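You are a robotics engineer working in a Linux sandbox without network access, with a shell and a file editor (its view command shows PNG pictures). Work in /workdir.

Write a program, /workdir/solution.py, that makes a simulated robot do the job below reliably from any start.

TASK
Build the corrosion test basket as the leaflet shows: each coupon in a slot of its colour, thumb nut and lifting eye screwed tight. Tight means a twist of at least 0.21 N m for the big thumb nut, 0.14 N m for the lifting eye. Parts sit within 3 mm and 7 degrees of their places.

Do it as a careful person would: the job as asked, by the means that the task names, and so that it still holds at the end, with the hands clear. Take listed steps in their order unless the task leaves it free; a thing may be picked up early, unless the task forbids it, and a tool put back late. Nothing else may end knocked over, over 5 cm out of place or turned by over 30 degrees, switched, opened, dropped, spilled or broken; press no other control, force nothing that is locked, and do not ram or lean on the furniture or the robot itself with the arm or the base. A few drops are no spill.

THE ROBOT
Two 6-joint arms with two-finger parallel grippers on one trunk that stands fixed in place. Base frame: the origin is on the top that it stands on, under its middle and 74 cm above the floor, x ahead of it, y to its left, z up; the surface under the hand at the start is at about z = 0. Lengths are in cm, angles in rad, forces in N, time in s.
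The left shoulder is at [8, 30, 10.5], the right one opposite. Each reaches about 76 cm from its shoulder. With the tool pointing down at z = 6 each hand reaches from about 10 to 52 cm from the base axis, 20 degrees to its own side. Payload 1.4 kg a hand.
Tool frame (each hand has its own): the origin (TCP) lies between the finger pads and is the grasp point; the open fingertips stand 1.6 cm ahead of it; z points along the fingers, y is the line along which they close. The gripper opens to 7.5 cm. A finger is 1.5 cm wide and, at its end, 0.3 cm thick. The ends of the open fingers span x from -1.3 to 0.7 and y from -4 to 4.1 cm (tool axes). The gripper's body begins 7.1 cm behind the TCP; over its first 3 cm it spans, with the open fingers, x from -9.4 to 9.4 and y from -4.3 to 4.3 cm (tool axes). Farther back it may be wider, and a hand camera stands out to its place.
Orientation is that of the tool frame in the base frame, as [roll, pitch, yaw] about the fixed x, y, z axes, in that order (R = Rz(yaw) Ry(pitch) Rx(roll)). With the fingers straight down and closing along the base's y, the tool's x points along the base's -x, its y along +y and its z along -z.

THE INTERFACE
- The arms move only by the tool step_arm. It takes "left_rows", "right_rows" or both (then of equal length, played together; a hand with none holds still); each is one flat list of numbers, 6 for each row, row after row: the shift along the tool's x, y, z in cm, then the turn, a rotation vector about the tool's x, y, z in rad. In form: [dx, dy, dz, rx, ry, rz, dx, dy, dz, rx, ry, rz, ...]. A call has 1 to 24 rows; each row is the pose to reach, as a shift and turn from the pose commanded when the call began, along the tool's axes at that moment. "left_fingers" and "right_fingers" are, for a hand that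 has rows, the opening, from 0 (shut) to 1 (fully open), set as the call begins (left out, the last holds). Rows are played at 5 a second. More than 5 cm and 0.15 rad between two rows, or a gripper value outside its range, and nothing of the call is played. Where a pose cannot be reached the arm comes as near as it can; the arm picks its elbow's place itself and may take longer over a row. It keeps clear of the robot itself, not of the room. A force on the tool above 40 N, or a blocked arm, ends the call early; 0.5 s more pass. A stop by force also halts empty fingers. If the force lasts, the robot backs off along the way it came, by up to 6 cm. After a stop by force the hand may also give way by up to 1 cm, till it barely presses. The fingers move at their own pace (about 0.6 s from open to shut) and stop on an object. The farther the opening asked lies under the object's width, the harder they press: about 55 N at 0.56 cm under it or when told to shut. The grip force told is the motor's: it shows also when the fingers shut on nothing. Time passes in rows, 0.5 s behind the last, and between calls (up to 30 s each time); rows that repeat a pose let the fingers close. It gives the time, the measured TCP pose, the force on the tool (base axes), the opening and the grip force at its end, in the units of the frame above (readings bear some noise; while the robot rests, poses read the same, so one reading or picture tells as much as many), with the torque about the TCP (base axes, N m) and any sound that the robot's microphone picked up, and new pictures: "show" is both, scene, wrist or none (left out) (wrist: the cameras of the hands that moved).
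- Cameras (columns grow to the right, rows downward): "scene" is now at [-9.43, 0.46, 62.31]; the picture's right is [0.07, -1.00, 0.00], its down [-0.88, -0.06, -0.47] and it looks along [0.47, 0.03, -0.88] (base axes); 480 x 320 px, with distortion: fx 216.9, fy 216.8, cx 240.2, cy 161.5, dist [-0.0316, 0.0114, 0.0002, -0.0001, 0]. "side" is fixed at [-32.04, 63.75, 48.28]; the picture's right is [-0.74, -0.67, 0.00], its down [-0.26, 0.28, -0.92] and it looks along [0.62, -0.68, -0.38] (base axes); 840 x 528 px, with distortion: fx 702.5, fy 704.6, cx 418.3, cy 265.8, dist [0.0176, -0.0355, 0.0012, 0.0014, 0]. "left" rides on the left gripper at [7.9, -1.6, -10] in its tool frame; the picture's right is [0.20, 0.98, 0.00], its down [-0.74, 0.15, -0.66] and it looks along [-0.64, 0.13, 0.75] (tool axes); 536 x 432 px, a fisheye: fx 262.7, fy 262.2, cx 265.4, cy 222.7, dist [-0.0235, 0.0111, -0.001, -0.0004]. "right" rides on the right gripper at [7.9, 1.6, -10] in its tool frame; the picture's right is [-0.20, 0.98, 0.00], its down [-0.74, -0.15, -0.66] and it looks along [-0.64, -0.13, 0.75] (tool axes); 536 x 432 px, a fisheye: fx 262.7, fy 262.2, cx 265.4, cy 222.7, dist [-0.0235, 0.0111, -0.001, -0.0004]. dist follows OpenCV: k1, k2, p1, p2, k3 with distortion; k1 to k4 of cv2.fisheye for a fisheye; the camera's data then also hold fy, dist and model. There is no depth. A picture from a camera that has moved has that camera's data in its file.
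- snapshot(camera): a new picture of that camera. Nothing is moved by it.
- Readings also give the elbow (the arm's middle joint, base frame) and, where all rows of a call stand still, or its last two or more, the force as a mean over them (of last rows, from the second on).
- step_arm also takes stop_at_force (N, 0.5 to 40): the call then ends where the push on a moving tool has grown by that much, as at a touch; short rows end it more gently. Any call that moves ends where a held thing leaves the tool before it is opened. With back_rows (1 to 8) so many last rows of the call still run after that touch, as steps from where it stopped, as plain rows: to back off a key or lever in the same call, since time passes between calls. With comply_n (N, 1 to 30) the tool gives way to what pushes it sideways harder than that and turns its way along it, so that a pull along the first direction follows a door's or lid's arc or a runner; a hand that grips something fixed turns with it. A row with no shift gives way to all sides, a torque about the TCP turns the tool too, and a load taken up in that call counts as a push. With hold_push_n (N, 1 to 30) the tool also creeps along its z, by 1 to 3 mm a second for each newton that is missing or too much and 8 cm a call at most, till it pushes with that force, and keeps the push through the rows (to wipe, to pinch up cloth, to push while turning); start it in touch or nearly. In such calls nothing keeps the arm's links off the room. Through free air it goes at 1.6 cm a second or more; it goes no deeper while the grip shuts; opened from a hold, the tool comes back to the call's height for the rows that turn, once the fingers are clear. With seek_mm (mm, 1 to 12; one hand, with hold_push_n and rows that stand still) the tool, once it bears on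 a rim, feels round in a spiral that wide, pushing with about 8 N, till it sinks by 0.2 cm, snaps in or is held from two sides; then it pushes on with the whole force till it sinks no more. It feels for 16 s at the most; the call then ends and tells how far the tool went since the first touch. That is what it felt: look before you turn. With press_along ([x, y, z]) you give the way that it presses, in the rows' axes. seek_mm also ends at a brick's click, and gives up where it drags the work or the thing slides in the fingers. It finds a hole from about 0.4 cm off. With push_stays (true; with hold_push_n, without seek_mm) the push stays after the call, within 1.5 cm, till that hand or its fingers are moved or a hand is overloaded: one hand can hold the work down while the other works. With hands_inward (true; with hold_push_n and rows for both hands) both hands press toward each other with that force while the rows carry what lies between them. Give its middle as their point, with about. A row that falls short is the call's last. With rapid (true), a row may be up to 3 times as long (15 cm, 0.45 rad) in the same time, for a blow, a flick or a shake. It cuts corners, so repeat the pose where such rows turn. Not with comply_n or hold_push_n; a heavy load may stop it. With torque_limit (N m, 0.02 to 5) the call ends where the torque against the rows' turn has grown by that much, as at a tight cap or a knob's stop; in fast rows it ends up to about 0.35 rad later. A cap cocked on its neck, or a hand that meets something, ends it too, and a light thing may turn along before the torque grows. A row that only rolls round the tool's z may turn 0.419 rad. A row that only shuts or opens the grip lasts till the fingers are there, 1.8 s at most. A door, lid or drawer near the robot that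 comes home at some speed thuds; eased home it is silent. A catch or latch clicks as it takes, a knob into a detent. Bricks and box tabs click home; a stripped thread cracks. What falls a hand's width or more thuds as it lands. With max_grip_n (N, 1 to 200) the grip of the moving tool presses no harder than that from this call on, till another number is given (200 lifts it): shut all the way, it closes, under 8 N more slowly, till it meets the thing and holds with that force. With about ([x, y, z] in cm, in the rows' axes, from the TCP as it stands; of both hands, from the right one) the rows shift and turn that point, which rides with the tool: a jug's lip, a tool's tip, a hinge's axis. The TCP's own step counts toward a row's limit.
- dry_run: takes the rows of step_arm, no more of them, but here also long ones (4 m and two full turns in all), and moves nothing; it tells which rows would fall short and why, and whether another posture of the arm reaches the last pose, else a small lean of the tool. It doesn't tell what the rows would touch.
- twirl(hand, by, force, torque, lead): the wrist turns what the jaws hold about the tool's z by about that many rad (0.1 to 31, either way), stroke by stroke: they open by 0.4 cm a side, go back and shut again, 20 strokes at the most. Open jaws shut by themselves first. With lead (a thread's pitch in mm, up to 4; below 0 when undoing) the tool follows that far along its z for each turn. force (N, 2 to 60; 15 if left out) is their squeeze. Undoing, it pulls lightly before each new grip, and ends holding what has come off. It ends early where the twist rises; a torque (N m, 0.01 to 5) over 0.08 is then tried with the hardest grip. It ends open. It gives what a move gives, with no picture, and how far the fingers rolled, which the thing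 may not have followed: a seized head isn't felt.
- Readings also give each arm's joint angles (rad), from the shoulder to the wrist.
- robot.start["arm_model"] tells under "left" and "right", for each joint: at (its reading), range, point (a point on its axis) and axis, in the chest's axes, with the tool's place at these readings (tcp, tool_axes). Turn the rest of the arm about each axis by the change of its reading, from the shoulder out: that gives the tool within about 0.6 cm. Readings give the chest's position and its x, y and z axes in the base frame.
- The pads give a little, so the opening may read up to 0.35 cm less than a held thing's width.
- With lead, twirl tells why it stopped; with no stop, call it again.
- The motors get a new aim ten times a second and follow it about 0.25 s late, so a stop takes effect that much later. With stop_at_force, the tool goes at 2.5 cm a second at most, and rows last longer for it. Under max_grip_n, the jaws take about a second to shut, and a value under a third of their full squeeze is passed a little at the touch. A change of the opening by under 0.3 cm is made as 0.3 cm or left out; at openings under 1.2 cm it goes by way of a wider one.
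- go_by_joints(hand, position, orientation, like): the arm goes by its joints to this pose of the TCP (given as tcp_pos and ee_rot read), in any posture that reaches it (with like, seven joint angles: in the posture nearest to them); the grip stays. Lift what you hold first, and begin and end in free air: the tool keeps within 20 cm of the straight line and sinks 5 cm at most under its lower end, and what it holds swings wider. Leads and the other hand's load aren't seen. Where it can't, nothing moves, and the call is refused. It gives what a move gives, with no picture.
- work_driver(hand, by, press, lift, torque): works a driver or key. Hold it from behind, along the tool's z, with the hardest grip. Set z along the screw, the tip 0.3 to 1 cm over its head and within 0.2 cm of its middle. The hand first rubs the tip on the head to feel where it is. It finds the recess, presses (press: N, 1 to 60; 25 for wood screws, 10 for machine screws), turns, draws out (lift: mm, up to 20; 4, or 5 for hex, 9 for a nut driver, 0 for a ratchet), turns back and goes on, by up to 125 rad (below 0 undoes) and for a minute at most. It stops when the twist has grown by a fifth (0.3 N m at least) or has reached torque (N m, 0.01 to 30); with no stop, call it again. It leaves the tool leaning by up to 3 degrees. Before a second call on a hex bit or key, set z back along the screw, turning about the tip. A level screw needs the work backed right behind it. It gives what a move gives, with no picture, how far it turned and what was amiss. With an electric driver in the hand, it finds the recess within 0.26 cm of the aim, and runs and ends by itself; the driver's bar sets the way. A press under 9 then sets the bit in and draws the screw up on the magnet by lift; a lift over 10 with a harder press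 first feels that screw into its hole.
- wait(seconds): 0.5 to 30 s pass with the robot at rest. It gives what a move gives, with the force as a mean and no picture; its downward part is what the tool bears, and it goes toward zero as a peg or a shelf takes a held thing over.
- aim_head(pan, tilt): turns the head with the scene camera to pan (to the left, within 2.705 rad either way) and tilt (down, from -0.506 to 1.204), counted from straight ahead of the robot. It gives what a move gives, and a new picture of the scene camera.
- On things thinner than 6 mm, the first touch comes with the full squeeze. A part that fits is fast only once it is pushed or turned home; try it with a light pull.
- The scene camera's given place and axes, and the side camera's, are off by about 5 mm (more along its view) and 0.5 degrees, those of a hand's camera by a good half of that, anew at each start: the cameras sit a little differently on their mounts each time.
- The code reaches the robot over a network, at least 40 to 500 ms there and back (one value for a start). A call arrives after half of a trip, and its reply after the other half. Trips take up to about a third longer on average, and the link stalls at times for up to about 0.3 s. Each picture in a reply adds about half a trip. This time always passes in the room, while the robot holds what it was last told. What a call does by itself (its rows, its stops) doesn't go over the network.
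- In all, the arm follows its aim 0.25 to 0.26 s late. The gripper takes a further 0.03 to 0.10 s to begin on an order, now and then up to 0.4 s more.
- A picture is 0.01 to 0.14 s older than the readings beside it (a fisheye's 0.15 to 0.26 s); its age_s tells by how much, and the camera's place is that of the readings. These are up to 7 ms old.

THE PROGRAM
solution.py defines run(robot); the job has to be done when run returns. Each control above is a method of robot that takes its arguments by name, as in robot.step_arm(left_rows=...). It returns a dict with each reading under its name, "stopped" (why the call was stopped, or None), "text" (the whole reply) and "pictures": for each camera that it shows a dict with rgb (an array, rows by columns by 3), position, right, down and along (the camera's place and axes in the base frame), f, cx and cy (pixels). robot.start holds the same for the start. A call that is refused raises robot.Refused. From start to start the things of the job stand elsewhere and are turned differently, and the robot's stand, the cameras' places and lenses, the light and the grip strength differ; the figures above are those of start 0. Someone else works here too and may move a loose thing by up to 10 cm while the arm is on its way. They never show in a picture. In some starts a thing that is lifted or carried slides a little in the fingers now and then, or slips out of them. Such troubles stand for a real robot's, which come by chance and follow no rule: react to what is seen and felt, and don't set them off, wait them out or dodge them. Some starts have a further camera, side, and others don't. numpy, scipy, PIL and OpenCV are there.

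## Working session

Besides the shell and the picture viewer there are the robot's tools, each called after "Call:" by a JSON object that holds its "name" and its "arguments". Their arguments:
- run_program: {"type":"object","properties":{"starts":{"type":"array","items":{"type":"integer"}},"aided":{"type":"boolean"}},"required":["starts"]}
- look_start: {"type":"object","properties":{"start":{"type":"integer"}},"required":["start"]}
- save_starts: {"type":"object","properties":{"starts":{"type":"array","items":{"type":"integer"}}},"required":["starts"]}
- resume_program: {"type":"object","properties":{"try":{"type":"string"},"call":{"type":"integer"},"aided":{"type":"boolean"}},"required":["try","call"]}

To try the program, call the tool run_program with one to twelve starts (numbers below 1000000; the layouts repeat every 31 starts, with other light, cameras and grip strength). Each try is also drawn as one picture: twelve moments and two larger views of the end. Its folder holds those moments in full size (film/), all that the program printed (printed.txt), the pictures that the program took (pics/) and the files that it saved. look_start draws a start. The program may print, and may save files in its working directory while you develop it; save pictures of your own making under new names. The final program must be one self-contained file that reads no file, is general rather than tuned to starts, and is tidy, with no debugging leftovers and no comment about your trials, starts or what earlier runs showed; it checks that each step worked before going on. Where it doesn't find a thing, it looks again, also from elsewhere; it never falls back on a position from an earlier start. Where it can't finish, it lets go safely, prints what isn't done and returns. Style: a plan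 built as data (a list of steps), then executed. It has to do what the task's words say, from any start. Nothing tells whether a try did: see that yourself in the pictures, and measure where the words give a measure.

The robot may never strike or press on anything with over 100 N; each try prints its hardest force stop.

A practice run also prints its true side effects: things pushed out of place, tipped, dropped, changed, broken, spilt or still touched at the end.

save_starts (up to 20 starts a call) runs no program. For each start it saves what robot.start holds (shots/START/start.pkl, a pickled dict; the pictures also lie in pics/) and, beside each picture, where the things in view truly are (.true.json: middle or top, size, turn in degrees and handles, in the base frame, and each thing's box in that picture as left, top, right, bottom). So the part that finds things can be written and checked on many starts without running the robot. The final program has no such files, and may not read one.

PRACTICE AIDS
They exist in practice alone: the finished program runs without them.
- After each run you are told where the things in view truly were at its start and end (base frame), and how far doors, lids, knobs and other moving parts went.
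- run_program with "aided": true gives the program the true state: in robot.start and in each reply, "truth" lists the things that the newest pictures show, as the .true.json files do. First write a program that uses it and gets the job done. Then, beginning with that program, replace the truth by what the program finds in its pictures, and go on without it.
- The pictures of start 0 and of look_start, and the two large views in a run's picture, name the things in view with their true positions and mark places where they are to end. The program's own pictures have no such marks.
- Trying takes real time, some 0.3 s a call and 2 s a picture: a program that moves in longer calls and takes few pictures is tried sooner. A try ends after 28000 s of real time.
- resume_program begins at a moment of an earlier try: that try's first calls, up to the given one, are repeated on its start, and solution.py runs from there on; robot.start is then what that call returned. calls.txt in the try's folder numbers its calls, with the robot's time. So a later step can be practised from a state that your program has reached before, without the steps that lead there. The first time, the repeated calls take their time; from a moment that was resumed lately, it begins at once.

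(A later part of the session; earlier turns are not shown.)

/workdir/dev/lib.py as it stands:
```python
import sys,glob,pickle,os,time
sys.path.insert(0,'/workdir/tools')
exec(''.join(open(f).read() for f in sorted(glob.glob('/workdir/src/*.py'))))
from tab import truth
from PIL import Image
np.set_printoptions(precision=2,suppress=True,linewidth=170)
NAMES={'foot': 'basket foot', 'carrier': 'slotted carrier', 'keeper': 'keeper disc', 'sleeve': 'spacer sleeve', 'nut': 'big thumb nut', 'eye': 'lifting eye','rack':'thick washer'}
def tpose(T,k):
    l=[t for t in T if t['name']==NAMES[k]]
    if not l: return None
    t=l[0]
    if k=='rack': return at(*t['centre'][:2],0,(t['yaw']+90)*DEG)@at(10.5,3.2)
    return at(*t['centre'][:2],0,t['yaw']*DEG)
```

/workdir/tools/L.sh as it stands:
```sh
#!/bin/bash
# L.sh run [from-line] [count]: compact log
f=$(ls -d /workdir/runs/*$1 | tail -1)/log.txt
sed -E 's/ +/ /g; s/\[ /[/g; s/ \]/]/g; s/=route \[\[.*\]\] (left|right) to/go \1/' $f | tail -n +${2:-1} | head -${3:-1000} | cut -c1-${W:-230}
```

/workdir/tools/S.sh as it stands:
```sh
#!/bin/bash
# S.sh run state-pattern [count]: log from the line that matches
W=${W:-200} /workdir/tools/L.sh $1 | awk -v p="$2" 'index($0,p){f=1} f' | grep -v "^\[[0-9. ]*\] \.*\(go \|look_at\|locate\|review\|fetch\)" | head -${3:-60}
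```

Call:
{"name": "run_program", "arguments": {"starts": [115,116,117,119,120,121,123,124,125,126,127,128], "aided": true}}

```text
start 115: the program ran to its end; ended at 1209 s after 391 calls; force stops 0; side effects: none; picture: runs/032_start115/film.png
truly, at the start (base frame, cm): basket foot middle [13.1, 11.7, 7.4], turned 86.0 degrees; slotted carrier middle [35.2, 18.5, 1.8], turned -91.0 degrees; keeper disc middle [17.7, 33.2, 1.2], turned 2.0 degrees; copper coupon middle [22.0, -6.8, 3.9], turned -90.0 degrees; brass coupon middle [38.8, -6.9, 3.9], turned -90.0 degrees; steel coupon middle [30.4, -6.8, 3.9], turned -90.0 degrees; copper coupon middle [34.6, -6.8, 3.9], turned -90.0 degrees; brass coupon middle [26.2, -6.8, 3.9], turned -90.0 degrees; steel coupon middle [43.0, -6.9, 3.9], turned -90.0 degrees; guard rod middle [34.6, -13.0, 4.5], turned -90.0 degrees; guard rod middle [38.8, -13.1, 4.5], turned -90.0 degrees; guard rod middle [43.0, -13.1, 4.5], turned -90.0 degrees; spacer sleeve middle [47.4, -19.1, 2.0], turned 16.0 degrees; thick washer middle [22.0, -13.0, 3.1], turned -90.0 degrees; big thumb nut middle [28.7, 8.0, 0.7], turned 79.0 degrees; lifting eye middle [49.2, -23.9, 0.8], turned 93.0 degrees
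truly, at the end (base frame, cm): basket foot middle [13.1, 11.7, 7.4], turned 86.0 degrees; slotted carrier middle [35.2, 18.5, 1.8], turned -91.0 degrees; keeper disc middle [17.7, 33.2, 1.2], turned 2.0 degrees; copper coupon middle [22.0, -6.8, 3.9], turned -90.0 degrees; brass coupon middle [38.8, -6.9, 3.9], turned -90.0 degrees; steel coupon middle [30.4, -6.8, 3.9], turned -90.0 degrees; copper coupon middle [34.6, -6.8, 3.9], turned -90.0 degrees; brass coupon middle [26.2, -6.8, 3.9], turned -90.0 degrees; steel coupon middle [43.0, -6.9, 3.9], turned -90.0 degrees; guard rod middle [34.6, -13.0, 4.5], turned -90.0 degrees; guard rod middle [38.8, -13.1, 4.5], turned -90.0 degrees; guard rod middle [43.0, -13.1, 4.5], turned -90.0 degrees; spacer sleeve middle [47.4, -19.1, 2.0], turned 16.0 degrees; thick washer middle [22.0, -13.0, 3.1], turned -90.0 degrees; big thumb nut middle [28.7, 8.0, 0.7], turned 79.0 degrees; lifting eye middle [49.2, -23.9, 0.8], turned 93.0 degrees
FAIL find parts Trouble('the right arm was stopped: out of reach')
t 1208.8 calls 391

start 116: the program ran to its end; ended at 1269 s after 669 calls; force stops 0; side effects: none; picture: runs/032_start116/film.png
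truly, at the start (base frame, cm): basket foot middle [21.8, 14.6, 7.4], turned -36.0 degrees; slotted carrier middle [20.0, 32.6, 1.8], turned -176.0 degrees; keeper disc middle [40.7, 24.1, 1.2], turned -165.0 degrees; copper coupon middle [23.7, -1.0, 3.9], turned -107.0 degrees; brass coupon middle [39.7, -6.0, 3.9], turned -107.0 degrees; steel coupon middle [31.7, -3.5, 3.9], turned -107.0 degrees; copper coupon middle [35.7, -4.7, 3.9], turned -107.0 degrees; brass coupon middle [27.7, -2.3, 3.9], turned -107.0 degrees; steel coupon middle [43.7, -7.2, 3.9], turned -107.0 degrees; guard rod middle [33.9, -10.7, 4.5], turned -107.0 degrees; guard rod middle [37.9, -11.9, 4.5], turned -107.0 degrees; guard rod middle [41.9, -13.1, 4.5], turned -107.0 degrees; spacer sleeve middle [34.6, 10.5, 2.0], turned -26.0 degrees; thick washer middle [21.8, -7.0, 3.1], turned -107.0 degrees; big thumb nut middle [17.7, -20.1, 0.7], turned 66.0 degrees; lifting eye middle [45.8, -24.9, 0.8], turned -81.0 degrees
truly, at the end (base frame, cm): basket foot middle [25.0, 8.8, 7.4], turned 6.0 degrees; slotted carrier middle [25.1, 8.7, 3.4], turned 6.0 degrees; keeper disc middle [25.1, 8.7, 10.4], turned 126.0 degrees; copper coupon middle [28.7, 9.1, 5.5], turned 6.0 degrees; brass coupon middle [23.6, 5.4, 5.5], turned -114.0 degrees; steel coupon middle [23.0, 11.6, 5.5], turned -54.0 degrees; copper coupon middle [21.5, 8.4, 5.5], turned -174.0 degrees; brass coupon middle [26.4, 12.0, 5.5], turned 66.0 degrees; steel coupon middle [27.2, 5.8, 5.5], turned -54.0 degrees; guard rod middle [24.7, 13.3, 6.1], turned -84.0 degrees; guard rod middle [21.3, 6.1, 6.1], turned -69.0 degrees; guard rod middle [29.3, 6.9, 6.1], turned -85.0 degrees; spacer sleeve middle [25.1,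 8.8, 7.2], turned 83.0 degrees; thick washer middle [25.1, 8.7, 11.8], turned -85.0 degrees; big thumb nut middle [25.0, 8.8, 12.7], turned 91.0 degrees; lifting eye middle [25.0, 8.8, 16.0], turned 144.0 degrees
ALL IN PLACE
t 1268.9 calls 669

start 117: the program ran to its end; ended at 1266 s after 591 calls; force stops 0; side effects: none; picture: runs/032_start117/film.png
truly, at the start (base frame, cm): basket foot middle [17.5, 10.8, 7.4], turned -80.0 degrees; slotted carrier middle [24.8, 30.1, 1.8], turned 121.0 degrees; keeper disc middle [40.4, 20.5, 1.2], turned -89.0 degrees; copper coupon middle [14.2, -11.6, 3.9], turned -64.0 degrees; brass coupon middle [29.2, -4.1, 3.9], turned -64.0 degrees; steel coupon middle [21.7, -7.9, 3.9], turned -64.0 degrees; copper coupon middle [25.4, -6.0, 3.9], turned -64.0 degrees; brass coupon middle [17.9, -9.7, 3.9], turned -64.0 degrees; steel coupon middle [33.0, -2.3, 3.9], turned -64.0 degrees; guard rod middle [28.2, -11.5, 4.5], turned -64.0 degrees; guard rod middle [32.0, -9.7, 4.5], turned -64.0 degrees; guard rod middle [35.7, -7.8, 4.5], turned -64.0 degrees; spacer sleeve middle [54.4, -14.0, 2.0], turned 140.0 degrees; thick washer middle [16.9, -17.2, 3.1], turned -64.0 degrees; big thumb nut middle [28.5, 5.6, 0.7], turned 169.0 degrees; lifting eye middle [44.8, 36.5, 0.8], turned 68.0 degrees
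truly, at the end (base frame, cm): basket foot middle [18.2, 7.5, 7.4], turned -54.0 degrees; slotted carrier middle [18.2, 7.5, 3.4], turned -53.0 degrees; keeper disc middle [18.3, 7.5, 10.4], turned -174.0 degrees; copper coupon middle [20.4, 4.6, 5.5], turned -53.0 degrees; brass coupon middle [14.6, 7.3, 5.5], turned -173.0 degrees; steel coupon middle [19.8, 10.7, 5.5], turned -113.0 degrees; copper coupon middle [16.0, 10.4, 5.5], turned -53.0 degrees; brass coupon middle [21.8, 7.9, 5.5], turned 7.0 degrees; steel coupon middle [16.7, 4.2, 5.5], turned -113.0 degrees; guard rod middle [21.9, 10.2, 6.1], turned -144.0 degrees; guard rod middle [13.9, 9.3, 6.1], turned -83.0 degrees; guard rod middle [18.7, 2.9, 6.1], turned -68.0 degrees; spacer sleeve middle [18.2, 7.5, 7.2], turned 176.0 degrees; thick washer middle [18.3, 7.6, 11.8], turned -143.0 degrees; big thumb nut middle [18.2, 7.5, 12.7], turned 145.0 degrees; lifting eye middle [18.2, 7.5, 16.0], turned 70.0 degrees
ALL IN PLACE
t 1264.8 calls 591

start 119: the program ran to its end; ended at 1262 s after 598 calls; force stops 0; side effects: none; picture: runs/032_start119/film.png
truly, at the start (base frame, cm): basket foot middle [22.5, 20.1, 7.4], turned -96.0 degrees; slotted carrier middle [27.7, 41.0, 1.8], turned 17.0 degrees; keeper disc middle [39.0, 25.3, 1.2], turned -110.0 degrees; copper coupon middle [24.3, 2.5, 3.9], turned -90.0 degrees; brass coupon middle [41.1, 2.5, 3.9], turned -90.0 degrees; steel coupon middle [32.7, 2.5, 3.9], turned -90.0 degrees; copper coupon middle [36.9, 2.5, 3.9], turned -90.0 degrees; brass coupon middle [28.5, 2.5, 3.9], turned -90.0 degrees; steel coupon middle [45.3, 2.5, 3.9], turned -90.0 degrees; guard rod middle [36.9, -3.7, 4.5], turned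 -90.0 degrees; guard rod middle [41.1, -3.7, 4.5], turned -90.0 degrees; guard rod middle [45.3, -3.7, 4.5], turned -90.0 degrees; spacer sleeve middle [45.1, 9.2, 2.0], turned -73.0 degrees; thick washer middle [24.3, -3.7, 3.1], turned -90.0 degrees; big thumb nut middle [53.0, -6.1, 0.7], turned -137.0 degrees; lifting eye middle [22.8, -11.3, 0.8], turned 74.0 degrees
truly, at the end (base frame, cm): basket foot middle [23.9, 12.4, 7.4], turned -157.0 degrees; slotted carrier middle [24.0, 12.4, 3.4], turned -156.0 degrees; keeper disc middle [23.9, 12.3, 10.4], turned -36.0 degrees; copper coupon middle [20.7, 10.9, 5.5], turned -156.0 degrees; brass coupon middle [24.4, 15.9, 5.5], turned -96.0 degrees; steel coupon middle [26.8, 10.1, 5.5], turned -36.0 degrees; copper coupon middle [27.3, 13.9, 5.5], turned 24.0 degrees; brass coupon middle [23.6, 8.8, 5.5], turned -96.0 degrees; steel coupon middle [21.1, 14.4, 5.5], turned -36.0 degrees; guard rod middle [25.9, 8.2, 6.1], turned -81.0 degrees; guard rod middle [26.7, 16.1, 6.1], turned -21.0 degrees; guard rod middle [19.4, 12.9, 6.1], turned -51.0 degrees; spacer sleeve middle [23.9, 12.4, 7.2], turned -50.0 degrees; thick washer middle [23.9, 12.3, 11.8], turned 174.0 degrees; big thumb nut middle [23.9, 12.4, 12.7], turned 132.0 degrees; lifting eye middle [22.8, -11.3, 0.8], turned 74.0 degrees
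FAIL fit eye Trouble('no grip suits the eye')
t 1261.5 calls 598

start 120: the program ran to its end; ended at 1242 s after 636 calls; force stops 0; side effects: none; picture: runs/032_start120/film.png
truly, at the start (base frame, cm): basket foot middle [23.0, 14.0, 7.4], turned 170.0 degrees; slotted carrier middle [22.0, 30.1, 1.8], turned -155.0 degrees; keeper disc middle [41.4, 31.0, 1.2], turned -35.0 degrees; copper coupon middle [14.1, -3.7, 3.9], turned -101.0 degrees; brass coupon middle [30.6, -6.9, 3.9], turned -101.0 degrees; steel coupon middle [22.3, -5.3, 3.9], turned -101.0 degrees; copper coupon middle [26.4, -6.1, 3.9], turned -101.0 degrees; brass coupon middle [18.2, -4.5, 3.9], turned -101.0 degrees; steel coupon middle [34.7, -7.7, 3.9], turned -101.0 degrees; guard rod middle [25.3, -12.2, 4.5], turned -101.0 degrees; guard rod middle [29.4, -13.0, 4.5], turned -101.0 degrees; guard rod middle [33.5, -13.8, 4.5], turned -101.0 degrees; spacer sleeve middle [38.7, 12.2, 2.0], turned 2.0 degrees; thick washer middle [12.9, -9.8, 3.1], turned -101.0 degrees; big thumb nut middle [39.8, 6.9, 0.7], turned 80.0 degrees; lifting eye middle [39.8, 18.2, 0.8], turned 38.0 degrees
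truly, at the end (base frame, cm): basket foot middle [25.4, 9.3, 7.4], turned 80.0 degrees; slotted carrier middle [25.4, 9.3, 3.4], turned 79.0 degrees; keeper disc middle [25.4, 9.3, 10.4], turned -41.0 degrees; copper coupon middle [26.1, 12.9, 5.5], turned 79.0 degrees; brass coupon middle [28.2, 6.9, 5.5], turned -41.0 degrees; steel coupon middle [22.0, 8.2, 5.5], turned -161.0 degrees; copper coupon middle [24.8, 5.7, 5.5], turned -101.0 degrees; brass coupon middle [22.7, 11.6, 5.5], turned -41.0 degrees; steel coupon middle [28.8, 10.5, 5.5], turned -161.0 degrees; guard rod middle [20.9, 10.2, 6.1], turned 154.0 degrees; guard rod middle [26.9, 4.9, 6.1], turned 49.0 degrees; guard rod middle [28.5, 12.7, 6.1], turned -11.0 degrees; spacer sleeve middle [25.4, 9.2, 7.2], turned -8.0 degrees; thick washer middle [25.4, 9.3, 11.8], turned -11.0 degrees; big thumb nut middle [25.4, 9.3, 12.7], turned 129.0 degrees; lifting eye middle [25.4, 9.3, 16.0], turned 77.0 degrees
ALL IN PLACE
t 1241.3 calls 636

start 121: the program ran to its end; ended at 1152 s after 595 calls; force stops 0; side effects: none; picture: runs/032_start121/film.png
truly, at the start (base frame, cm): basket foot middle [27.8, 6.6, 7.4], turned -163.0 degrees; slotted carrier middle [23.6, 29.8, 1.8], turned 104.0 degrees; keeper disc middle [43.4, 22.7, 1.2], turned 172.0 degrees; copper coupon middle [24.4, -10.9, 3.9], turned -86.0 degrees; brass coupon middle [41.2, -9.7, 3.9], turned -86.0 degrees; steel coupon middle [32.8, -10.3, 3.9], turned -86.0 degrees; copper coupon middle [37.0, -10.0, 3.9], turned -86.0 degrees; brass coupon middle [28.6, -10.6, 3.9], turned -86.0 degrees; steel coupon middle [45.4, -9.4, 3.9], turned -86.0 degrees; guard rod middle [37.5, -16.2, 4.5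], turned -86.0 degrees; guard rod middle [41.6, -15.9, 4.5], turned -86.0 degrees; guard rod middle [45.8, -15.5, 4.5], turned -86.0 degrees; spacer sleeve middle [47.6, 4.5, 2.0], turned -77.0 degrees; thick washer middle [24.9, -17.1, 3.1], turned -86.0 degrees; big thumb nut middle [28.3, 18.1, 0.7], turned 104.0 degrees; lifting eye middle [11.3, 0.2, 0.8], turned 44.0 degrees
truly, at the end (base frame, cm): basket foot middle [18.3, 7.0, 7.4], turned -79.0 degrees; slotted carrier middle [18.3, 7.1, 3.4], turned -79.0 degrees; keeper disc middle [18.3, 7.0, 10.4], turned 161.0 degrees; copper coupon middle [18.9, 3.5, 5.5], turned -79.0 degrees; brass coupon middle [14.9, 8.2, 5.5], turned -19.0 degrees; steel coupon middle [20.9, 9.6, 5.5], turned -139.0 degrees; copper coupon middle [17.6, 10.6, 5.5], turned -79.0 degrees; brass coupon middle [21.7, 5.8, 5.5], turned -19.0 degrees; steel coupon middle [15.7, 4.7, 5.5], turned -138.0 degrees; guard rod middle [22.9, 8.0, 6.1], turned -139.0 degrees; guard rod middle [15.3, 10.5, 6.1], turned -79.0 degrees; guard rod middle [16.9, 2.8, 6.1], turned -109.0 degrees; spacer sleeve middle [18.3, 7.1, 7.2], turned -124.0 degrees; thick washer middle [18.4, 7.0, 11.8], turned -169.0 degrees; big thumb nut middle [18.3, 7.0, 12.7], turned 56.0 degrees; lifting eye middle [18.3, 7.0, 16.0], turned 145.0 degrees
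ALL IN PLACE
t 1151.3 calls 595

start 123: the program ran to its end; ended at 1847 s after 897 calls; force stops 0; side effects: none; picture: runs/032_start123/film.png
truly, at the start (base frame, cm): basket foot middle [37.6, 9.8, 7.4], turned 114.0 degrees; slotted carrier middle [16.7, 10.8, 1.8], turned -127.0 degrees; keeper disc middle [39.5, 37.3, 1.2], turned 180.0 degrees; copper coupon middle [24.3, -7.5, 3.9], turned -90.0 degrees; brass coupon middle [41.1, -7.5, 3.9], turned -90.0 degrees; steel coupon middle [32.7, -7.5, 3.9], turned -90.0 degrees; copper coupon middle [36.9, -7.5, 3.9], turned -90.0 degrees; brass coupon middle [28.5, -7.5, 3.9], turned -90.0 degrees; steel coupon middle [45.3, -7.5, 3.9], turned -90.0 degrees; guard rod middle [36.9, -13.7, 4.5], turned -90.0 degrees; guard rod middle [41.1, -13.7, 4.5], turned -90.0 degrees; guard rod middle [45.3, -13.7, 4.5], turned -90.0 degrees; spacer sleeve middle [53.2, -12.8, 2.0], turned 25.0 degrees; thick washer middle [24.3, -13.7, 3.1], turned -90.0 degrees; big thumb nut middle [35.6, -22.1, 0.7], turned -179.0 degrees; lifting eye middle [41.0, -1.4, 0.8], turned -77.0 degrees
truly, at the end (base frame, cm): basket foot middle [28.2, 18.8, 7.4], turned 8.0 degrees; slotted carrier middle [28.2, 18.8, 3.4], turned 7.0 degrees; keeper disc middle [28.2, 18.8, 10.4], turned 127.0 degrees; copper coupon middle [31.7, 19.2, 5.5], turned 7.0 degrees; brass coupon middle [26.8, 15.5, 5.5], turned -113.0 degrees; steel coupon middle [25.8, 21.5, 5.5], turned -53.0 degrees; copper coupon middle [24.6, 18.3, 5.5], turned 7.0 degrees; brass coupon middle [29.6, 22.1, 5.5], turned 67.0 degrees; steel coupon middle [30.3, 15.9, 5.5], turned -53.0 degrees; guard rod middle [27.6, 23.3,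 6.1], turned -82.0 degrees; guard rod middle [24.5, 16.0, 6.1], turned 130.0 degrees; guard rod middle [32.4, 17.0, 6.1], turned -83.0 degrees; spacer sleeve middle [28.2, 18.7, 7.2], turned 32.0 degrees; thick washer middle [28.2, 18.8, 11.8], turned -83.0 degrees; big thumb nut middle [28.2, 18.8, 12.7], turned 163.0 degrees; lifting eye middle [28.2, 18.8, 16.0], turned 117.0 degrees
ALL IN PLACE
t 1846.5 calls 897

start 124: the program ran to its end; ended at 1288 s after 698 calls; force stops 0; side effects: none; picture: runs/032_start124/film.png
truly, at the start (base frame, cm): basket foot middle [16.5, 8.7, 7.4], turned 83.0 degrees; slotted carrier middle [27.5, 26.7, 1.8], turned 87.0 degrees; keeper disc middle [41.9, 24.7, 1.2], turned -100.0 degrees; copper coupon middle [23.0, -13.3, 3.9], turned -89.0 degrees; brass coupon middle [39.8, -12.9, 3.9], turned -89.0 degrees; steel coupon middle [31.4, -13.1, 3.9], turned -89.0 degrees; copper coupon middle [35.6, -13.0, 3.9], turned -89.0 degrees; brass coupon middle [27.2, -13.2, 3.9], turned -89.0 degrees; steel coupon middle [44.0, -12.8, 3.9], turned -89.0 degrees; guard rod middle [35.8, -19.2, 4.5], turned -89.0 degrees; guard rod middle [40.0, -19.1, 4.5], turned -89.0 degrees; guard rod middle [44.2, -19.0, 4.5], turned -89.0 degrees; spacer sleeve middle [23.6, -25.2, 2.0], turned 103.0 degrees; thick washer middle [23.2, -19.5, 3.1], turned -89.0 degrees; big thumb nut middle [39.6, -28.3, 0.7], turned 125.0 degrees; lifting eye middle [28.5, 1.8, 0.8], turned -168.0 degrees
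truly, at the end (base frame, cm): basket foot middle [15.8, 1.0, 7.4], turned 149.0 degrees; slotted carrier middle [15.8, 0.9, 3.4], turned 149.0 degrees; keeper disc middle [15.8, 1.0, 10.4], turned 149.0 degrees; copper coupon middle [12.7, 2.6, 5.5], turned -31.0 degrees; brass coupon middle [19.0, 2.7, 5.5], turned -151.0 degrees; steel coupon middle [15.7, -2.6, 5.5], turned -91.0 degrees; copper coupon middle [18.9, -0.9, 5.5], turned 149.0 degrees; brass coupon middle [12.5, -0.7, 5.5], turned -151.0 degrees; steel coupon middle [15.7, 4.6, 5.5], turned -91.0 degrees; guard rod middle [13.4, -3.0, 6.1], turned -121.0 degrees; guard rod middle [20.4, 0.8, 6.1], turned 104.0 degrees; guard rod middle [13.6, 5.0, 6.1], turned -61.0 degrees; spacer sleeve middle [15.9, 1.0, 7.2], turned 104.0 degrees; thick washer middle [15.8, 1.0, 11.8], turned -15.0 degrees; big thumb nut middle [15.8, 1.0, 12.7], turned 37.0 degrees; lifting eye middle [15.8, 1.0, 16.0], turned -163.0 degrees
ALL IN PLACE
t 1288.0 calls 698

start 125: the program ran to its end; ended at 1293 s after 604 calls; force stops 0; side effects: none; picture: runs/032_start125/film.png
truly, at the start (base frame, cm): basket foot middle [21.1, 18.2, 7.4], turned -76.0 degrees; slotted carrier middle [41.5, 16.2, 1.8], turned -55.0 degrees; keeper disc middle [47.9, 35.9, 1.2], turned 127.0 degrees; copper coupon middle [25.0, -3.8, 3.9], turned -101.0 degrees; brass coupon middle [41.5, -6.9, 3.9], turned -101.0 degrees; steel coupon middle [33.2, -5.3, 3.9], turned -101.0 degrees; copper coupon middle [37.3, -6.1, 3.9], turned -101.0 degrees; brass coupon middle [29.1, -4.6, 3.9], turned -101.0 degrees; steel coupon middle [45.6, -7.7, 3.9], turned -101.0 degrees; guard rod middle [36.2, -12.2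, 4.5], turned -101.0 degrees; guard rod middle [40.3, -13.0, 4.5], turned -101.0 degrees; guard rod middle [44.4, -13.8, 4.5], turned -101.0 degrees; spacer sleeve middle [37.0, -21.5, 2.0], turned -148.0 degrees; thick washer middle [23.8, -9.9, 3.1], turned -101.0 degrees; big thumb nut middle [38.9, -29.8, 0.7], turned -137.0 degrees; lifting eye middle [9.9, -0.6, 0.8], turned 122.0 degrees
truly, at the end (base frame, cm): basket foot middle [27.5, 12.1, 7.4], turned -110.0 degrees; slotted carrier middle [27.5, 12.1, 3.4], turned -109.0 degrees; keeper disc middle [27.5, 12.1, 10.4], turned 10.0 degrees; copper coupon middle [26.3, 8.7, 5.5], turned -109.0 degrees; brass coupon middle [25.4, 14.9, 5.5], turned -49.0 degrees; steel coupon middle [31.1, 12.8, 5.5], turned 11.0 degrees; copper coupon middle [28.7, 15.5, 5.5], turned -109.0 degrees; brass coupon middle [29.9, 9.4, 5.5], turned -49.0 degrees; steel coupon middle [24.0, 11.2, 5.5], turned -169.0 degrees; guard rod middle [31.9, 10.6, 6.1], turned -94.0 degrees; guard rod middle [26.7, 16.6, 6.1], turned 161.0 degrees; guard rod middle [24.0, 9.1, 6.1], turned 120.0 degrees; spacer sleeve middle [27.6, 12.1, 7.2], turned 148.0 degrees; big thumb nut middle [27.5, 12.1, 12.7], turned 164.0 degrees; lifting eye middle [27.5, 12.1, 16.0], turned 27.0 degrees; port stopper middle [26.3, 59.5, 10.7], turned -90.0 degrees
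ALL IN PLACE
t 1292.8 calls 604

start 126: the program ran to its end; ended at 1165 s after 576 calls; force stops 0; side effects: none; picture: runs/032_start126/film.png
truly, at the start (base frame, cm): basket foot middle [43.4, 4.0, 7.4], turned 70.0 degrees; slotted carrier middle [25.3, 33.2, 1.8], turned -2.0 degrees; keeper disc middle [38.5, 33.0, 1.2], turned -179.0 degrees; copper coupon middle [20.2, -9.8, 3.9], turned -85.0 degrees; brass coupon middle [37.0, -8.5, 3.9], turned -85.0 degrees; steel coupon middle [28.6, -9.1, 3.9], turned -85.0 degrees; copper coupon middle [32.8, -8.8, 3.9], turned -85.0 degrees; brass coupon middle [24.4, -9.5, 3.9], turned -85.0 degrees; steel coupon middle [41.2, -8.1, 3.9], turned -85.0 degrees; guard rod middle [33.3, -15.0, 4.5], turned -85.0 degrees; guard rod middle [37.5, -14.6, 4.5], turned -85.0 degrees; guard rod middle [41.6, -14.3, 4.5], turned -85.0 degrees; spacer sleeve middle [33.1, 12.0, 2.0], turned -122.0 degrees; thick washer middle [20.7, -16.0, 3.1], turned -85.0 degrees; big thumb nut middle [17.0, 17.6, 0.7], turned -173.0 degrees; lifting eye middle [26.4, 19.0, 0.8], turned -17.0 degrees
truly, at the end (base frame, cm): basket foot middle [17.5, 1.8, 7.4], turned 84.0 degrees; slotted carrier middle [17.6, 1.7, 3.4], turned 85.0 degrees; keeper disc middle [17.6, 1.7, 10.4], turned 85.0 degrees; copper coupon middle [17.7, 5.3, 5.5], turned -95.0 degrees; brass coupon middle [20.5, -0.5, 5.5], turned 145.0 degrees; steel coupon middle [14.3, 0.1, 5.5], turned -155.0 degrees; copper coupon middle [17.3, -1.8, 5.5], turned -95.0 degrees; brass coupon middle [14.7, 3.8, 5.5], turned -35.0 degrees; steel coupon middle [20.9, 3.3, 5.5], turned -155.0 degrees; guard rod middle [13.0, 2.2, 6.1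], turned -4.0 degrees; guard rod middle [19.5, -2.4, 6.1], turned 85.0 degrees; guard rod middle [20.2, 5.5, 6.1], turned -125.0 degrees; spacer sleeve middle [17.6, 1.7, 7.2], turned -158.0 degrees; thick washer middle [17.6, 1.7, 11.8], turned -6.0 degrees; big thumb nut middle [17.5, 1.8, 12.7], turned -86.0 degrees; lifting eye middle [17.5, 1.8, 16.0], turned 55.0 degrees
ALL IN PLACE
t 1164.5 calls 576

start 127: the program ran to its end; ended at 1062 s after 586 calls; force stops 0; side effects: none; picture: runs/032_start127/film.png
truly, at the start (base frame, cm): basket foot middle [25.1, -2.0, 7.4], turned 87.0 degrees; slotted carrier middle [20.8, 18.8, 1.8], turned -108.0 degrees; keeper disc middle [40.1, 25.0, 1.2], turned 38.0 degrees; copper coupon middle [19.9, -16.9, 3.9], turned -86.0 degrees; brass coupon middle [36.7, -15.8, 3.9], turned -86.0 degrees; steel coupon middle [28.3, -16.3, 3.9], turned -86.0 degrees; copper coupon middle [32.5, -16.0, 3.9], turned -86.0 degrees; brass coupon middle [24.1, -16.6, 3.9], turned -86.0 degrees; steel coupon middle [40.8, -15.5, 3.9], turned -86.0 degrees; guard rod middle [32.9, -22.2, 4.5], turned -86.0 degrees; guard rod middle [37.1, -22.0, 4.5], turned -86.0 degrees; guard rod middle [41.2, -21.7, 4.5], turned -86.0 degrees; spacer sleeve middle [48.1, 4.7, 2.0], turned -55.0 degrees; thick washer middle [20.3, -23.1, 3.1], turned -86.0 degrees; big thumb nut middle [44.6, -5.8, 0.7], turned -91.0 degrees; lifting eye middle [35.5, -34.6, 0.8], turned -84.0 degrees
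truly, at the end (base frame, cm): basket foot middle [25.0, -2.0, 7.4], turned 85.0 degrees; slotted carrier middle [25.0, -2.0, 3.4], turned 86.0 degrees; keeper disc middle [25.0, -2.0, 10.4], turned -34.0 degrees; copper coupon middle [25.1, 1.6, 5.5], turned -94.0 degrees; brass coupon middle [27.9, -4.2, 5.5], turned 146.0 degrees; steel coupon middle [21.8, -3.5, 5.5], turned -154.0 degrees; copper coupon middle [24.8, -5.6, 5.5], turned -94.0 degrees; brass coupon middle [22.0, 0.0, 5.5], turned -33.0 degrees; steel coupon middle [28.3, -0.4, 5.5], turned -154.0 degrees; guard rod middle [20.5, -1.7, 6.1], turned -4.0 degrees; guard rod middle [27.1, -6.1, 6.1], turned -4.0 degrees; guard rod middle [27.6, 1.8, 6.1], turned -4.0 degrees; spacer sleeve middle [25.0, -2.0, 7.2], turned -105.0 degrees; thick washer middle [25.0, -2.0, 11.8], turned -4.0 degrees; big thumb nut middle [25.0, -2.0, 12.7], turned -109.0 degrees; lifting eye middle [25.0, -2.0, 16.0], turned 120.0 degrees
ALL IN PLACE
t 1061.3 calls 586

start 128: the program ran to its end; ended at 1382 s after 733 calls; force stops 0; side effects: none; picture: runs/032_start128/film.png
truly, at the start (base frame, cm): basket foot middle [22.8, -2.5, 7.4], turned 101.0 degrees; slotted carrier middle [10.5, 14.7, 1.8], turned -101.0 degrees; keeper disc middle [35.5, 18.8, 1.2], turned -167.0 degrees; copper coupon middle [26.1, -18.5, 3.9], turned -93.0 degrees; brass coupon middle [42.9, -19.4, 3.9], turned -93.0 degrees; steel coupon middle [34.5, -19.0, 3.9], turned -93.0 degrees; copper coupon middle [38.7, -19.2, 3.9], turned -93.0 degrees; brass coupon middle [30.3, -18.7, 3.9], turned -93.0 degrees; steel coupon middle [47.1, -19.6, 3.9], turned -93.0 degrees; guard rod middle [38.3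, -25.4, 4.5], turned -93.0 degrees; guard rod middle [42.5, -25.6, 4.5], turned -93.0 degrees; guard rod middle [46.7, -25.8, 4.5], turned -93.0 degrees; spacer sleeve middle [49.0, -31.1, 2.0], turned -115.0 degrees; thick washer middle [25.7, -24.7, 3.1], turned -93.0 degrees; big thumb nut middle [17.2, -24.9, 0.7], turned -39.0 degrees; lifting eye middle [43.1, -6.8, 0.8], turned 171.0 degrees
truly, at the end (base frame, cm): basket foot middle [22.9, -1.3, 7.4], turned 131.0 degrees; slotted carrier middle [23.0, -1.3, 3.4], turned 132.0 degrees; keeper disc middle [22.9, -1.2, 10.4], turned 132.0 degrees; copper coupon middle [20.6, 1.4, 5.5], turned -48.0 degrees; brass coupon middle [26.5, -0.5, 5.5], turned -167.0 degrees; steel coupon middle [21.9, -4.7, 5.5], turned -108.0 degrees; copper coupon middle [25.4, -3.9, 5.5], turned 132.0 degrees; brass coupon middle [19.4, -1.9, 5.5], turned 12.0 degrees; steel coupon middle [24.0, 2.2, 5.5], turned -108.0 degrees; guard rod middle [19.6, -4.4, 6.1], turned 87.0 degrees; guard rod middle [27.3, -2.7, 6.1], turned 103.0 degrees; guard rod middle [22.0, 3.2, 6.1], turned -78.0 degrees; spacer sleeve middle [22.9, -1.3, 7.2], turned -73.0 degrees; thick washer middle [22.9, -1.2, 11.8], turned 42.0 degrees; big thumb nut middle [22.9, -1.3, 12.7], turned 130.0 degrees; lifting eye middle [22.9, -1.3, 16.0], turned -178.0 degrees
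ALL IN PLACE
t 1381.6 calls 733
```

```bash
cd /workdir; grep -a -c "TROUBLE" runs/032_start*/log.txt; grep -a "TROUBLE" runs/032_start*/log.txt | cut -c1-170 | grep -v "start115\|start119"; W=200 tools/L.sh 032_start115 1 75
```

```text
runs/032_start115/log.txt:10
runs/032_start116/log.txt:0
runs/032_start117/log.txt:0
runs/032_start119/log.txt:10
runs/032_start120/log.txt:1
runs/032_start121/log.txt:0
runs/032_start123/log.txt:3
runs/032_start124/log.txt:0
runs/032_start125/log.txt:1
runs/032_start126/log.txt:0
runs/032_start127/log.txt:0
runs/032_start128/log.txt:6
runs/032_start120/log.txt:[ 342  708.0] TROUBLE cannot get hold of the keeper
runs/032_start123/log.txt:[  37  107.2] TROUBLE the left arm was stopped: stopped in row 8 (left hand): the held thing left the tool; the commanded pose is now the measur
runs/032_start123/log.txt:[ 503 1066.4] TROUBLE the guard rod 2 is not seen in its place
runs/032_start123/log.txt:[ 527 1122.1] TROUBLE the guard rod 2 is not seen in its place
runs/032_start125/log.txt:[ 277  633.6] TROUBLE the right arm was stopped: stopped in row 13 (right hand): the held thing left the tool; the commanded pose is now the mea
runs/032_start128/log.txt:[ 165  363.5] TROUBLE the right arm was stopped: stopped in row 6 (right hand): the held thing left the tool; the commanded pose is now the meas
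runs/032_start128/log.txt:[ 194  415.6] TROUBLE the right arm was stopped: stopped in row 6 (right hand): the held thing left the tool; the commanded pose is now the meas
runs/032_start128/log.txt:[ 496  957.6] TROUBLE the right arm cannot reach a pose
runs/032_start128/log.txt:[ 535 1027.4] TROUBLE the right arm cannot reach a pose
runs/032_start128/log.txt:[ 578 1105.5] TROUBLE the right arm cannot reach a pose
runs/032_start128/log.txt:[ 608 1162.6] TROUBLE the right arm cannot reach a pose
[0 0.0] STATE 0 0 calibrate cameras
[1 0.0] fit1 find_mount_ share 0.90 n 52 moved [-0.01 -0.04 -0.23 0.18 0.15 -0.17]
[2 2.5] go left [8.27 61.97 24.86] lean 28
[4 7.6] fit2 find_mount_ share 1.00 n 58 moved [-0.23 -0.12 -0.1 0.18 0.02 0.]
[5 10.1] go right [8.27 -61.97 24.86] lean 28
[6 15.2] STATE 6 1 find parts
[6 15.2] survey [rack,carrier,foot,keeper]
[8 16.6] locate keeper
[8 16.6] .look_at keeper [left,right]
[8 16.6] ..go right [21.75 21.14 10.84] lean 50
[12 30.5] fit3 sight_keeper share 0.94 n 68 moved [0.26 -1.42 0.76 1.77 3.52 0.02]
[12 30.5] fit4 sight_keeper share 0.94 n 68 moved [-0.01 0. 0. 0.04 -0.01 0.03]
[12 30.5] ..=see False right keeper est [18. 32. 0.] yaw 0.0 tilt 0.0 TRUE [17.7, 33.2, 1.2] z0 0.0 yaw 2.0 tilt 0
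[13 30.5] .survey [keeper] []
[13 30.5] ..go right [8.27 -61.97 24.86] lean 28
[18 45.9] .look_at keeper [left,right]
[18 45.9] ..go right [21.42 21.16 10.84] lean 50
[22 59.4] fit5 sight_keeper share 0.97 n 70 moved [0.18 -1.34 0.76 1.88 3.61 0.02]
[22 59.4] fit6 sight_keeper share 0.97 n 70 moved [-0. -0. 0. -0.02 -0.02 0.02]
[22 59.4] ..=see False right keeper est [17.6 32. 0.] yaw 0.0 tilt 0.0 TRUE [17.7, 33.2, 1.2] z0 0.0 yaw 2.0 tilt 0
[23 59.4] .survey [keeper] [[17.6 32.]]
[23 59.4] ..go right [8.27 -61.97 24.86] lean 28
[28 74.9] ..go right [33.88 -18.56 19.61] lean 32
[31 82.2] ..go right [8.27 -61.97 24.86] lean 28
[33 89.4] ..go left [17.97 -3.67 19.61] lean 32
[36 100.2] ..go left [33.88 18.56 19.61] lean 32
[38 104.4] ..go left [8.27 61.97 24.86] lean 28
[40 113.0] ..go right [17.97 3.67 19.61] lean 32
[43 122.8] .look_at keeper [left,right]
[43 122.8] ..go right [22.69 23.34 8.7] lean 60
[45 127.2] fit7 sight_keeper share 0.89 n 63 moved [0.65 -1.95 0.73 1.44 3.69 0.05]
[45 127.2] fit8 sight_keeper share 0.87 n 62 moved [-0. -0. -0. -0.09 -0.01 0.06]
[45 127.2] ..=see False right keeper est [18.4 35.6 0.] yaw 0.0 tilt 0.0 TRUE [17.7, 33.2, 1.2] z0 0.0 yaw 2.0 tilt 0
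[46 127.2] .survey [keeper] [[17.6 32.],[18.4 35.6]]
[46 127.2] ..go right [8.27 -61.97 24.86] lean 28
[51 142.6] ..go right [33.88 -18.56 19.61] lean 32
[54 149.9] ..go right [8.27 -61.97 24.86] lean 28
[56 157.2] ..go left [17.97 -3.67 19.61] lean 32
[59 167.5] ..go left [33.88 18.56 19.61] lean 32
[61 171.6] ..go left [8.27 61.97 24.86] lean 28
[63 179.8] ..go right [17.97 3.67 19.61] lean 32
[66 189.3] .look_at keeper [left,right]
[66 189.3] ..=route None right to [-7.11 19.18 12.69] lean 40
[66 189.3] ..=route None right to [-7.11 19.18 12.69] lean 40
[66 189.3] ..=route None right to [-7.11 19.18 12.69] lean 40
[66 189.3] ..=route None right to [-7.11 19.18 12.69] lean 40
[66 189.3] TROUBLE the right arm finds no free way
[66 189.3] recover <find parts>
[66 189.3] survey [rack,carrier,foot,keeper]
[66 189.3] .go right [8.27 -61.97 24.86] lean 28
[70 204.4] locate keeper
[70 204.4] .look_at keeper [left,right]
[70 204.4] ..go right [21.42 21.16 10.84] lean 50
[74 218.3] fit9 sight_keeper share 0.94 n 68 moved [0.05 -1.09 0.75 1.81 3.6 0.03]
[74 218.3] fit10 sight_keeper share 0.94 n 68 moved [0. -0. 0. -0.08 -0.06 0.04]
[74 218.3] ..=see False right keeper est [17.6 32. 0.] yaw 0.0 tilt 0.0 TRUE [17.7, 33.2, 1.2] z0 0.0 yaw 2.0 tilt 0
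[75 218.3] .survey [keeper] []
[75 218.3] ..go right [8.27 -61.97 24.86] lean 28
[80 233.7] .look_at keeper [left,right]
[80 233.7] ..go right [21.75 21.14 10.84] lean 50
[84 247.5] fit11 sight_keeper share 0.99 n 71 moved [0.27 -1.4 0.83 1.78 3.53 0.04]
[84 247.5] fit12 sight_keeper share 0.99 n 71 moved [-0. -0. 0. -0.04 -0.01 0.04]
[84 247.5] ..=see False right keeper est [18. 32. 0.] yaw 0.0 tilt 0.0 TRUE [17.7, 33.2, 1.2] z0 0.0 yaw 2.0 tilt 0
[85 247.5] .survey [keeper] [[18. 32.]]
[85 247.5] ..go right [8.27 -61.97 24.86] lean 28
[90 262.9] ..go right [33.88 -18.56 19.61] lean 32
[93 270.2] ..go right [8.27 -61.97 24.86] lean 28
[95 277.4] ..go left [17.97 -3.67 19.61] lean 32
[98 288.4] ..go left [33.88 18.56 19.61] lean 32
[100 292.5] ..go left [8.27 61.97 24.86] lean 28
[102 301.1] ..go right [17.97 3.67 19.61] lean 32
[105 310.6] .look_at keeper [left,right]
[105 310.6] ..go right [-8.25 18.12 10.84] lean 50
[107 322.1] ! step_arm None | right hand out of reach, approached as far as the arm can: row 21 (row 21: the arm would meet the robot's body; short by 1.0 cm and 0.07 rad)
[107 322.1] TROUBLE the right arm was stopped: out of reach
```

View /workdir/runs/032_start115/film.png

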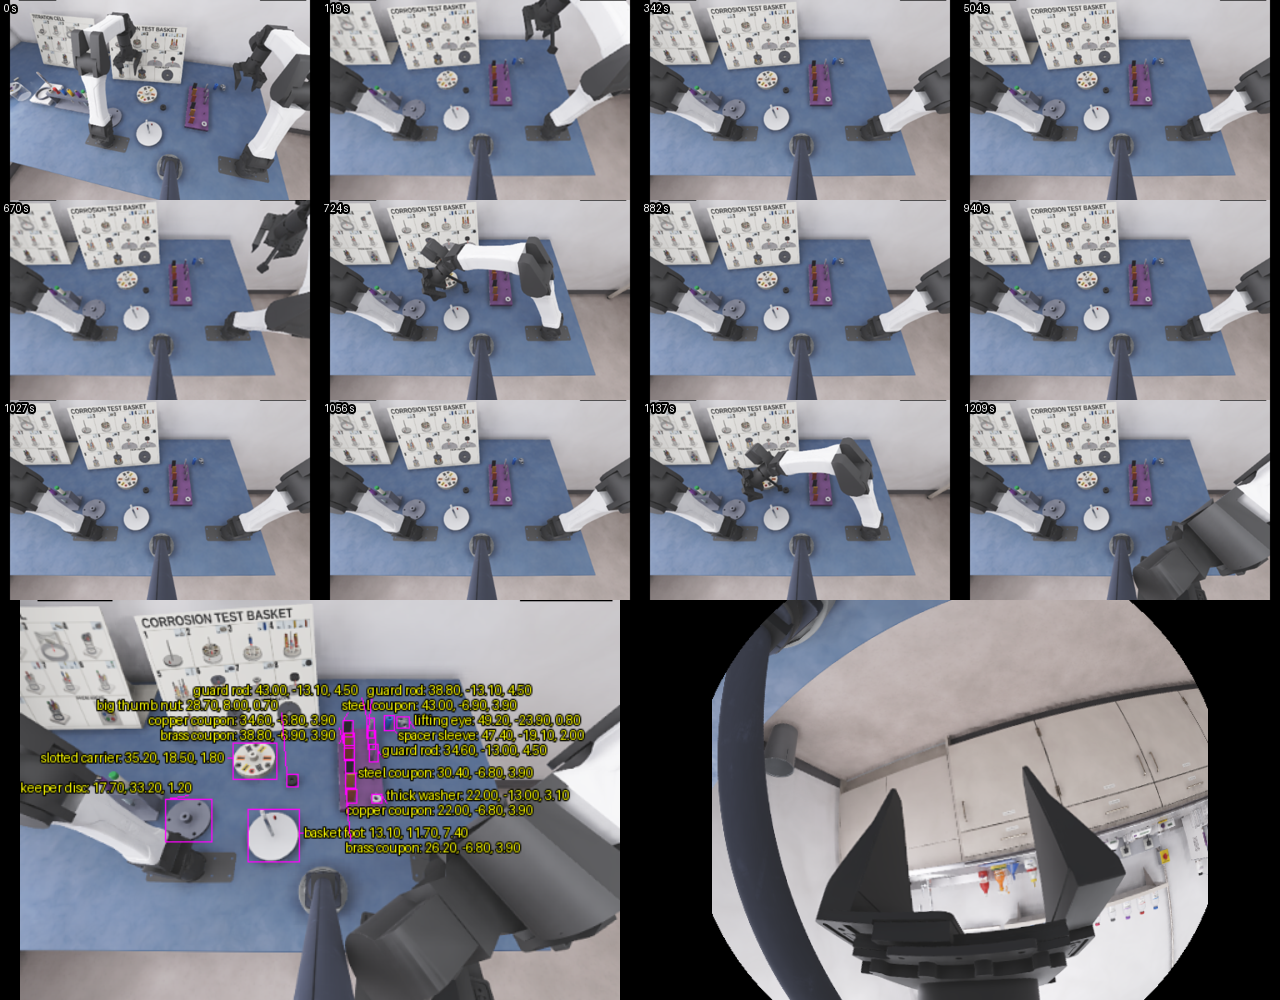

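```bash
cd /workdir && W=220 tools/S.sh 032_start119 "18 fit eye" 40; grep -a "STATE" runs/032_start119/log.txt | tail -3; cat dev/p1.py; cat dev/off.py
```

```text
[547 1178.1] STATE 547 18 fit eye
[547 1178.1] fit <fit eye>
[550 1185.0] fit204 sight_rack share 0.87 n 104 moved [-0.48 0.09 0.07 -0.48 0.55 0.1]
[550 1185.0] fit205 spot_eye share 0.51 n 29 moved [-0.04 0.5 0.04 0.04 -0.01 -14.98]
[550 1185.0] ....=see True left eye est [21.07 -11.76 1.44] yaw 64.5 tilt 103.0 TRUE [22.8, -11.3, 0.8] z0 -0.7 yaw 74.0 tilt 104
[550 1185.0] TROUBLE no grip suits the eye
[550 1185.0] recover <fit eye>
[551 1186.8] .=fingers None tcp [19.31 -6.49 6.29] lean 50 gap 7.5 F [0.8 0.7 0.3] lag [1 3 -8 4 2 -3]
[552 1188.5] fit <fit eye>
[555 1191.3] fit206 sight_rack share 0.83 n 95 moved [-0.46 0.12 0.07 -0.41 0.56 0.46]
[555 1191.3] fit207 spot_eye share 0.58 n 32 moved [-0.01 0.47 0.08 0.07 0.01 -8.84]
[555 1191.3] ....=see True left eye est [21.13 -11.51 1.48] yaw 61.7 tilt 103.0 TRUE [22.8, -11.3, 0.8] z0 -0.7 yaw 74.0 tilt 104
[555 1191.3] TROUBLE no grip suits the eye
[555 1191.3] recover <fit eye>
[556 1193.1] .=fingers None tcp [19.42 -7.65 6.01] lean 50 gap 7.5 F [-0.6 -0.1 0.4] lag [1 5 -6 -5 -5 -5]
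[557 1194.8] fit <fit eye>
[560 1197.6] fit208 sight_rack share 0.82 n 94 moved [-0.08 0.11 -0.11 -0.44 0.52 0.44]
[560 1197.6] fit209 spot_eye share 0.50 n 28 moved [0.11 0.42 0.07 0.13 0.03 -4.37]
[560 1197.6] ....=see True left eye est [21.21 -11.61 1.48] yaw 63.3 tilt 103.0 TRUE [22.8, -11.3, 0.8] z0 -0.7 yaw 74.0 tilt 104
[560 1197.6] TROUBLE no grip suits the eye
[560 1197.6] recover <fit eye>
[561 1199.3] .=fingers None tcp [19.4 -7.56 6.1] lean 50 gap 7.5 F [0.2 -0.2 -0.7] lag [0 4 -2 -8 -1 -2]
[562 1201.0] fit <fit eye>
[565 1203.9] fit210 sight_rack share 0.83 n 95 moved [0.01 0.07 -0.13 -0.36 0.54 0.34]
[565 1203.9] fit211 spot_eye share 0.53 n 29 moved [-0.1 0.38 0.09 0.08 0.03 -10.2]
[565 1203.9] ....=see True left eye est [21.04 -11.42 1.49] yaw 59.1 tilt 103.0 TRUE [22.8, -11.3, 0.8] z0 -0.7 yaw 74.0 tilt 104
[565 1203.9] TROUBLE no grip suits the eye
[565 1203.9] recover <fit eye>
[566 1205.6] .=fingers None tcp [19.4 -7.61 6.07] lean 50 gap 7.5 F [-0.1 1. -0.2] lag [3 4 -4 -6 -3 -2]
[567 1207.3] fit <fit eye>
[570 1210.3] fit212 sight_rack share 0.82 n 93 moved [0.09 0.04 -0.13 -0.36 0.48 0.25]
[570 1210.3] fit213 spot_eye share 0.45 n 25 moved [0.14 0.32 0.11 0.03 -0.01 -1.86]
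[570 1210.3] ....=see True left eye est [20.88 -11.3 1.51] yaw 63.3 tilt 103.0 TRUE [22.8, -11.3, 0.8] z0 -0.7 yaw 74.0 tilt 104
[570 1210.3] TROUBLE no grip suits the eye
[570 1210.3] recover <fit eye>
[571 1212.1] .=fingers None tcp [19.21 -7.65 6.16] lean 50 gap 7.5 F [-0.2 0.4 0.8] lag [3 2 2 -9 -1 0]
[572 1213.8] fit <fit eye>
[575 1216.6] fit214 sight_rack share 0.82 n 96 moved [0.01 0.05 -0.13 -0.28 0.56 0.29]
[575 1216.6] fit215 spot_eye share 0.48 n 27 moved [0.03 0.4 0.09 0.07 0. -7.46]
[575 1216.6] ....=see True left eye est [20.99 -11.38 1.5] yaw 61.8 tilt 103.0 TRUE [22.8, -11.3, 0.8] z0 -0.7 yaw 74.0 tilt 104
[ 402  909.1] STATE 402 16 fit nut
[ 424  960.8] STATE 424 17 screw nut
[ 547 1178.1] STATE 547 18 fit eye
exec(open('/workdir/dev/lib.py').read())
class R: pass
def world(s):
    r=R(); r.start=pickle.load(open(f'/workdir/shots/{s}/start.pkl','rb')); b=Bench(r); T=truth(s)
    for k in LOOKS:
        P=tpose(T,k)
        b.add(k,at_rest(k,P)[0])
    S=Survey(View(r.start['pictures']['scene'])); S.explain(b.obstacles()[len(BASES)+2:],2.5)
    taken=S.mask(0.,'white')&(MAP[...,0]>42)&(np.abs(MAP[...,1])<24)
    taken=cv2.morphologyEx(taken.astype(np.uint8),cv2.MORPH_OPEN,disc(1.3)); b.clutter=CELL*cv2.distanceTransform(1-taken,cv2.DIST_L2,5)
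    return b
def desc(g,T):
    if not g.merit: return '-'
    G=T@g.hold; q=inverse(g.arm.side,G); lean=np.arcsin(-G[2,0])/DEG
    return f'{g.arm.side[0]}{g.merit:.1f}({lean:.0f})'
if __name__=='__main__':
  for s in map(int,sys.argv[1:]):
    b=world(s); P=Planner(b); steps=PLAN[3:]; t0=time.time(); foot=b.things['foot']
    g,c=P.station(steps); pre=''
    while c>20 and len(pre)<60 and (cl:=P.clearing(steps)): cl[0].local=cl[1].goal; pre+=f'clear {cl[0].name} to {cl[1].goal[:2,3]} '; g,c=P.station(steps)
    out=pre+f'{s} t{time.time()-t0:.0f} cost {c:.1f} {foot.pose[:2,3]} '
    if g: foot.local=g.goal; out+=f'-> {g.goal[:2,3]} {desc(g,g.goal)} '
    for st in steps:
        t=b.things[st.part]; goal=b.things[st.on].pose@st.seat
        if st.action=='screw': g=P.stroke(t,goal); out+=' scr:'+desc(g,goal); t.local=st.seat; continue
        G=lambda: Goal(goal,b.things[st.on],st.depth+.8); g=P.choose(t,G()); out+=' '+t.kind[:2]+':'
        for _ in range(3):
            if g.merit and g.bearer is not b.things[st.on]:
                out+='via'+desc(g,t.pose)
                if g.bearer: t.local,t.bearer=inv(g.bearer.pose)@g.goal,g.bearer
                else: b.add(t.name,g.goal)
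                g=P.choose(t,G())
        out+=desc(g,g.goal); t.local,t.bearer=st.seat,b.things[st.on]
    print(out,flush=True)
# offline replay of saved sightings: exec this, then see_case(run, n)
import sys,glob,os
os.environ['OFFLINE']='1'
exec(''.join(open(f).read() for f in sorted(glob.glob('/workdir/src/*.py'))+['/workdir/dev/harness.py','/workdir/dev/trace.py']))
os.makedirs('/workdir/runs/000_off',exist_ok=True); os.chdir('/workdir/runs/000_off'); Dev.logf=sys.stdout
def rundir(r): return sorted(glob.glob(f'/workdir/runs/*{r}'))[-1]
def case(r,n):
    eyes,arm,view,thing,Dev.truth=load_state(f'{rundir(r)}/sees/{n}.pkl',None)
    for t in eyes.bench.things.values(): t.edges,t.shape=KINDS[t.kind]
    for a in eyes.bench.arms.values(): a.__dict__.setdefault('shunned',[])
    return eyes,arm,view,thing
def state(r,n):
    b=load_state(f'{rundir(r)}/states/{n}.pkl',None)
    for t in b.things.values(): t.edges,t.shape=KINDS[t.kind]
    return b
if __name__=='__main__' and len(sys.argv)>2 and sys.argv[0].endswith('off.py'):
    for n in sys.argv[2:]:
        eyes,arm,view,thing=case(sys.argv[1],n); eyes.see(arm,view,thing)
```

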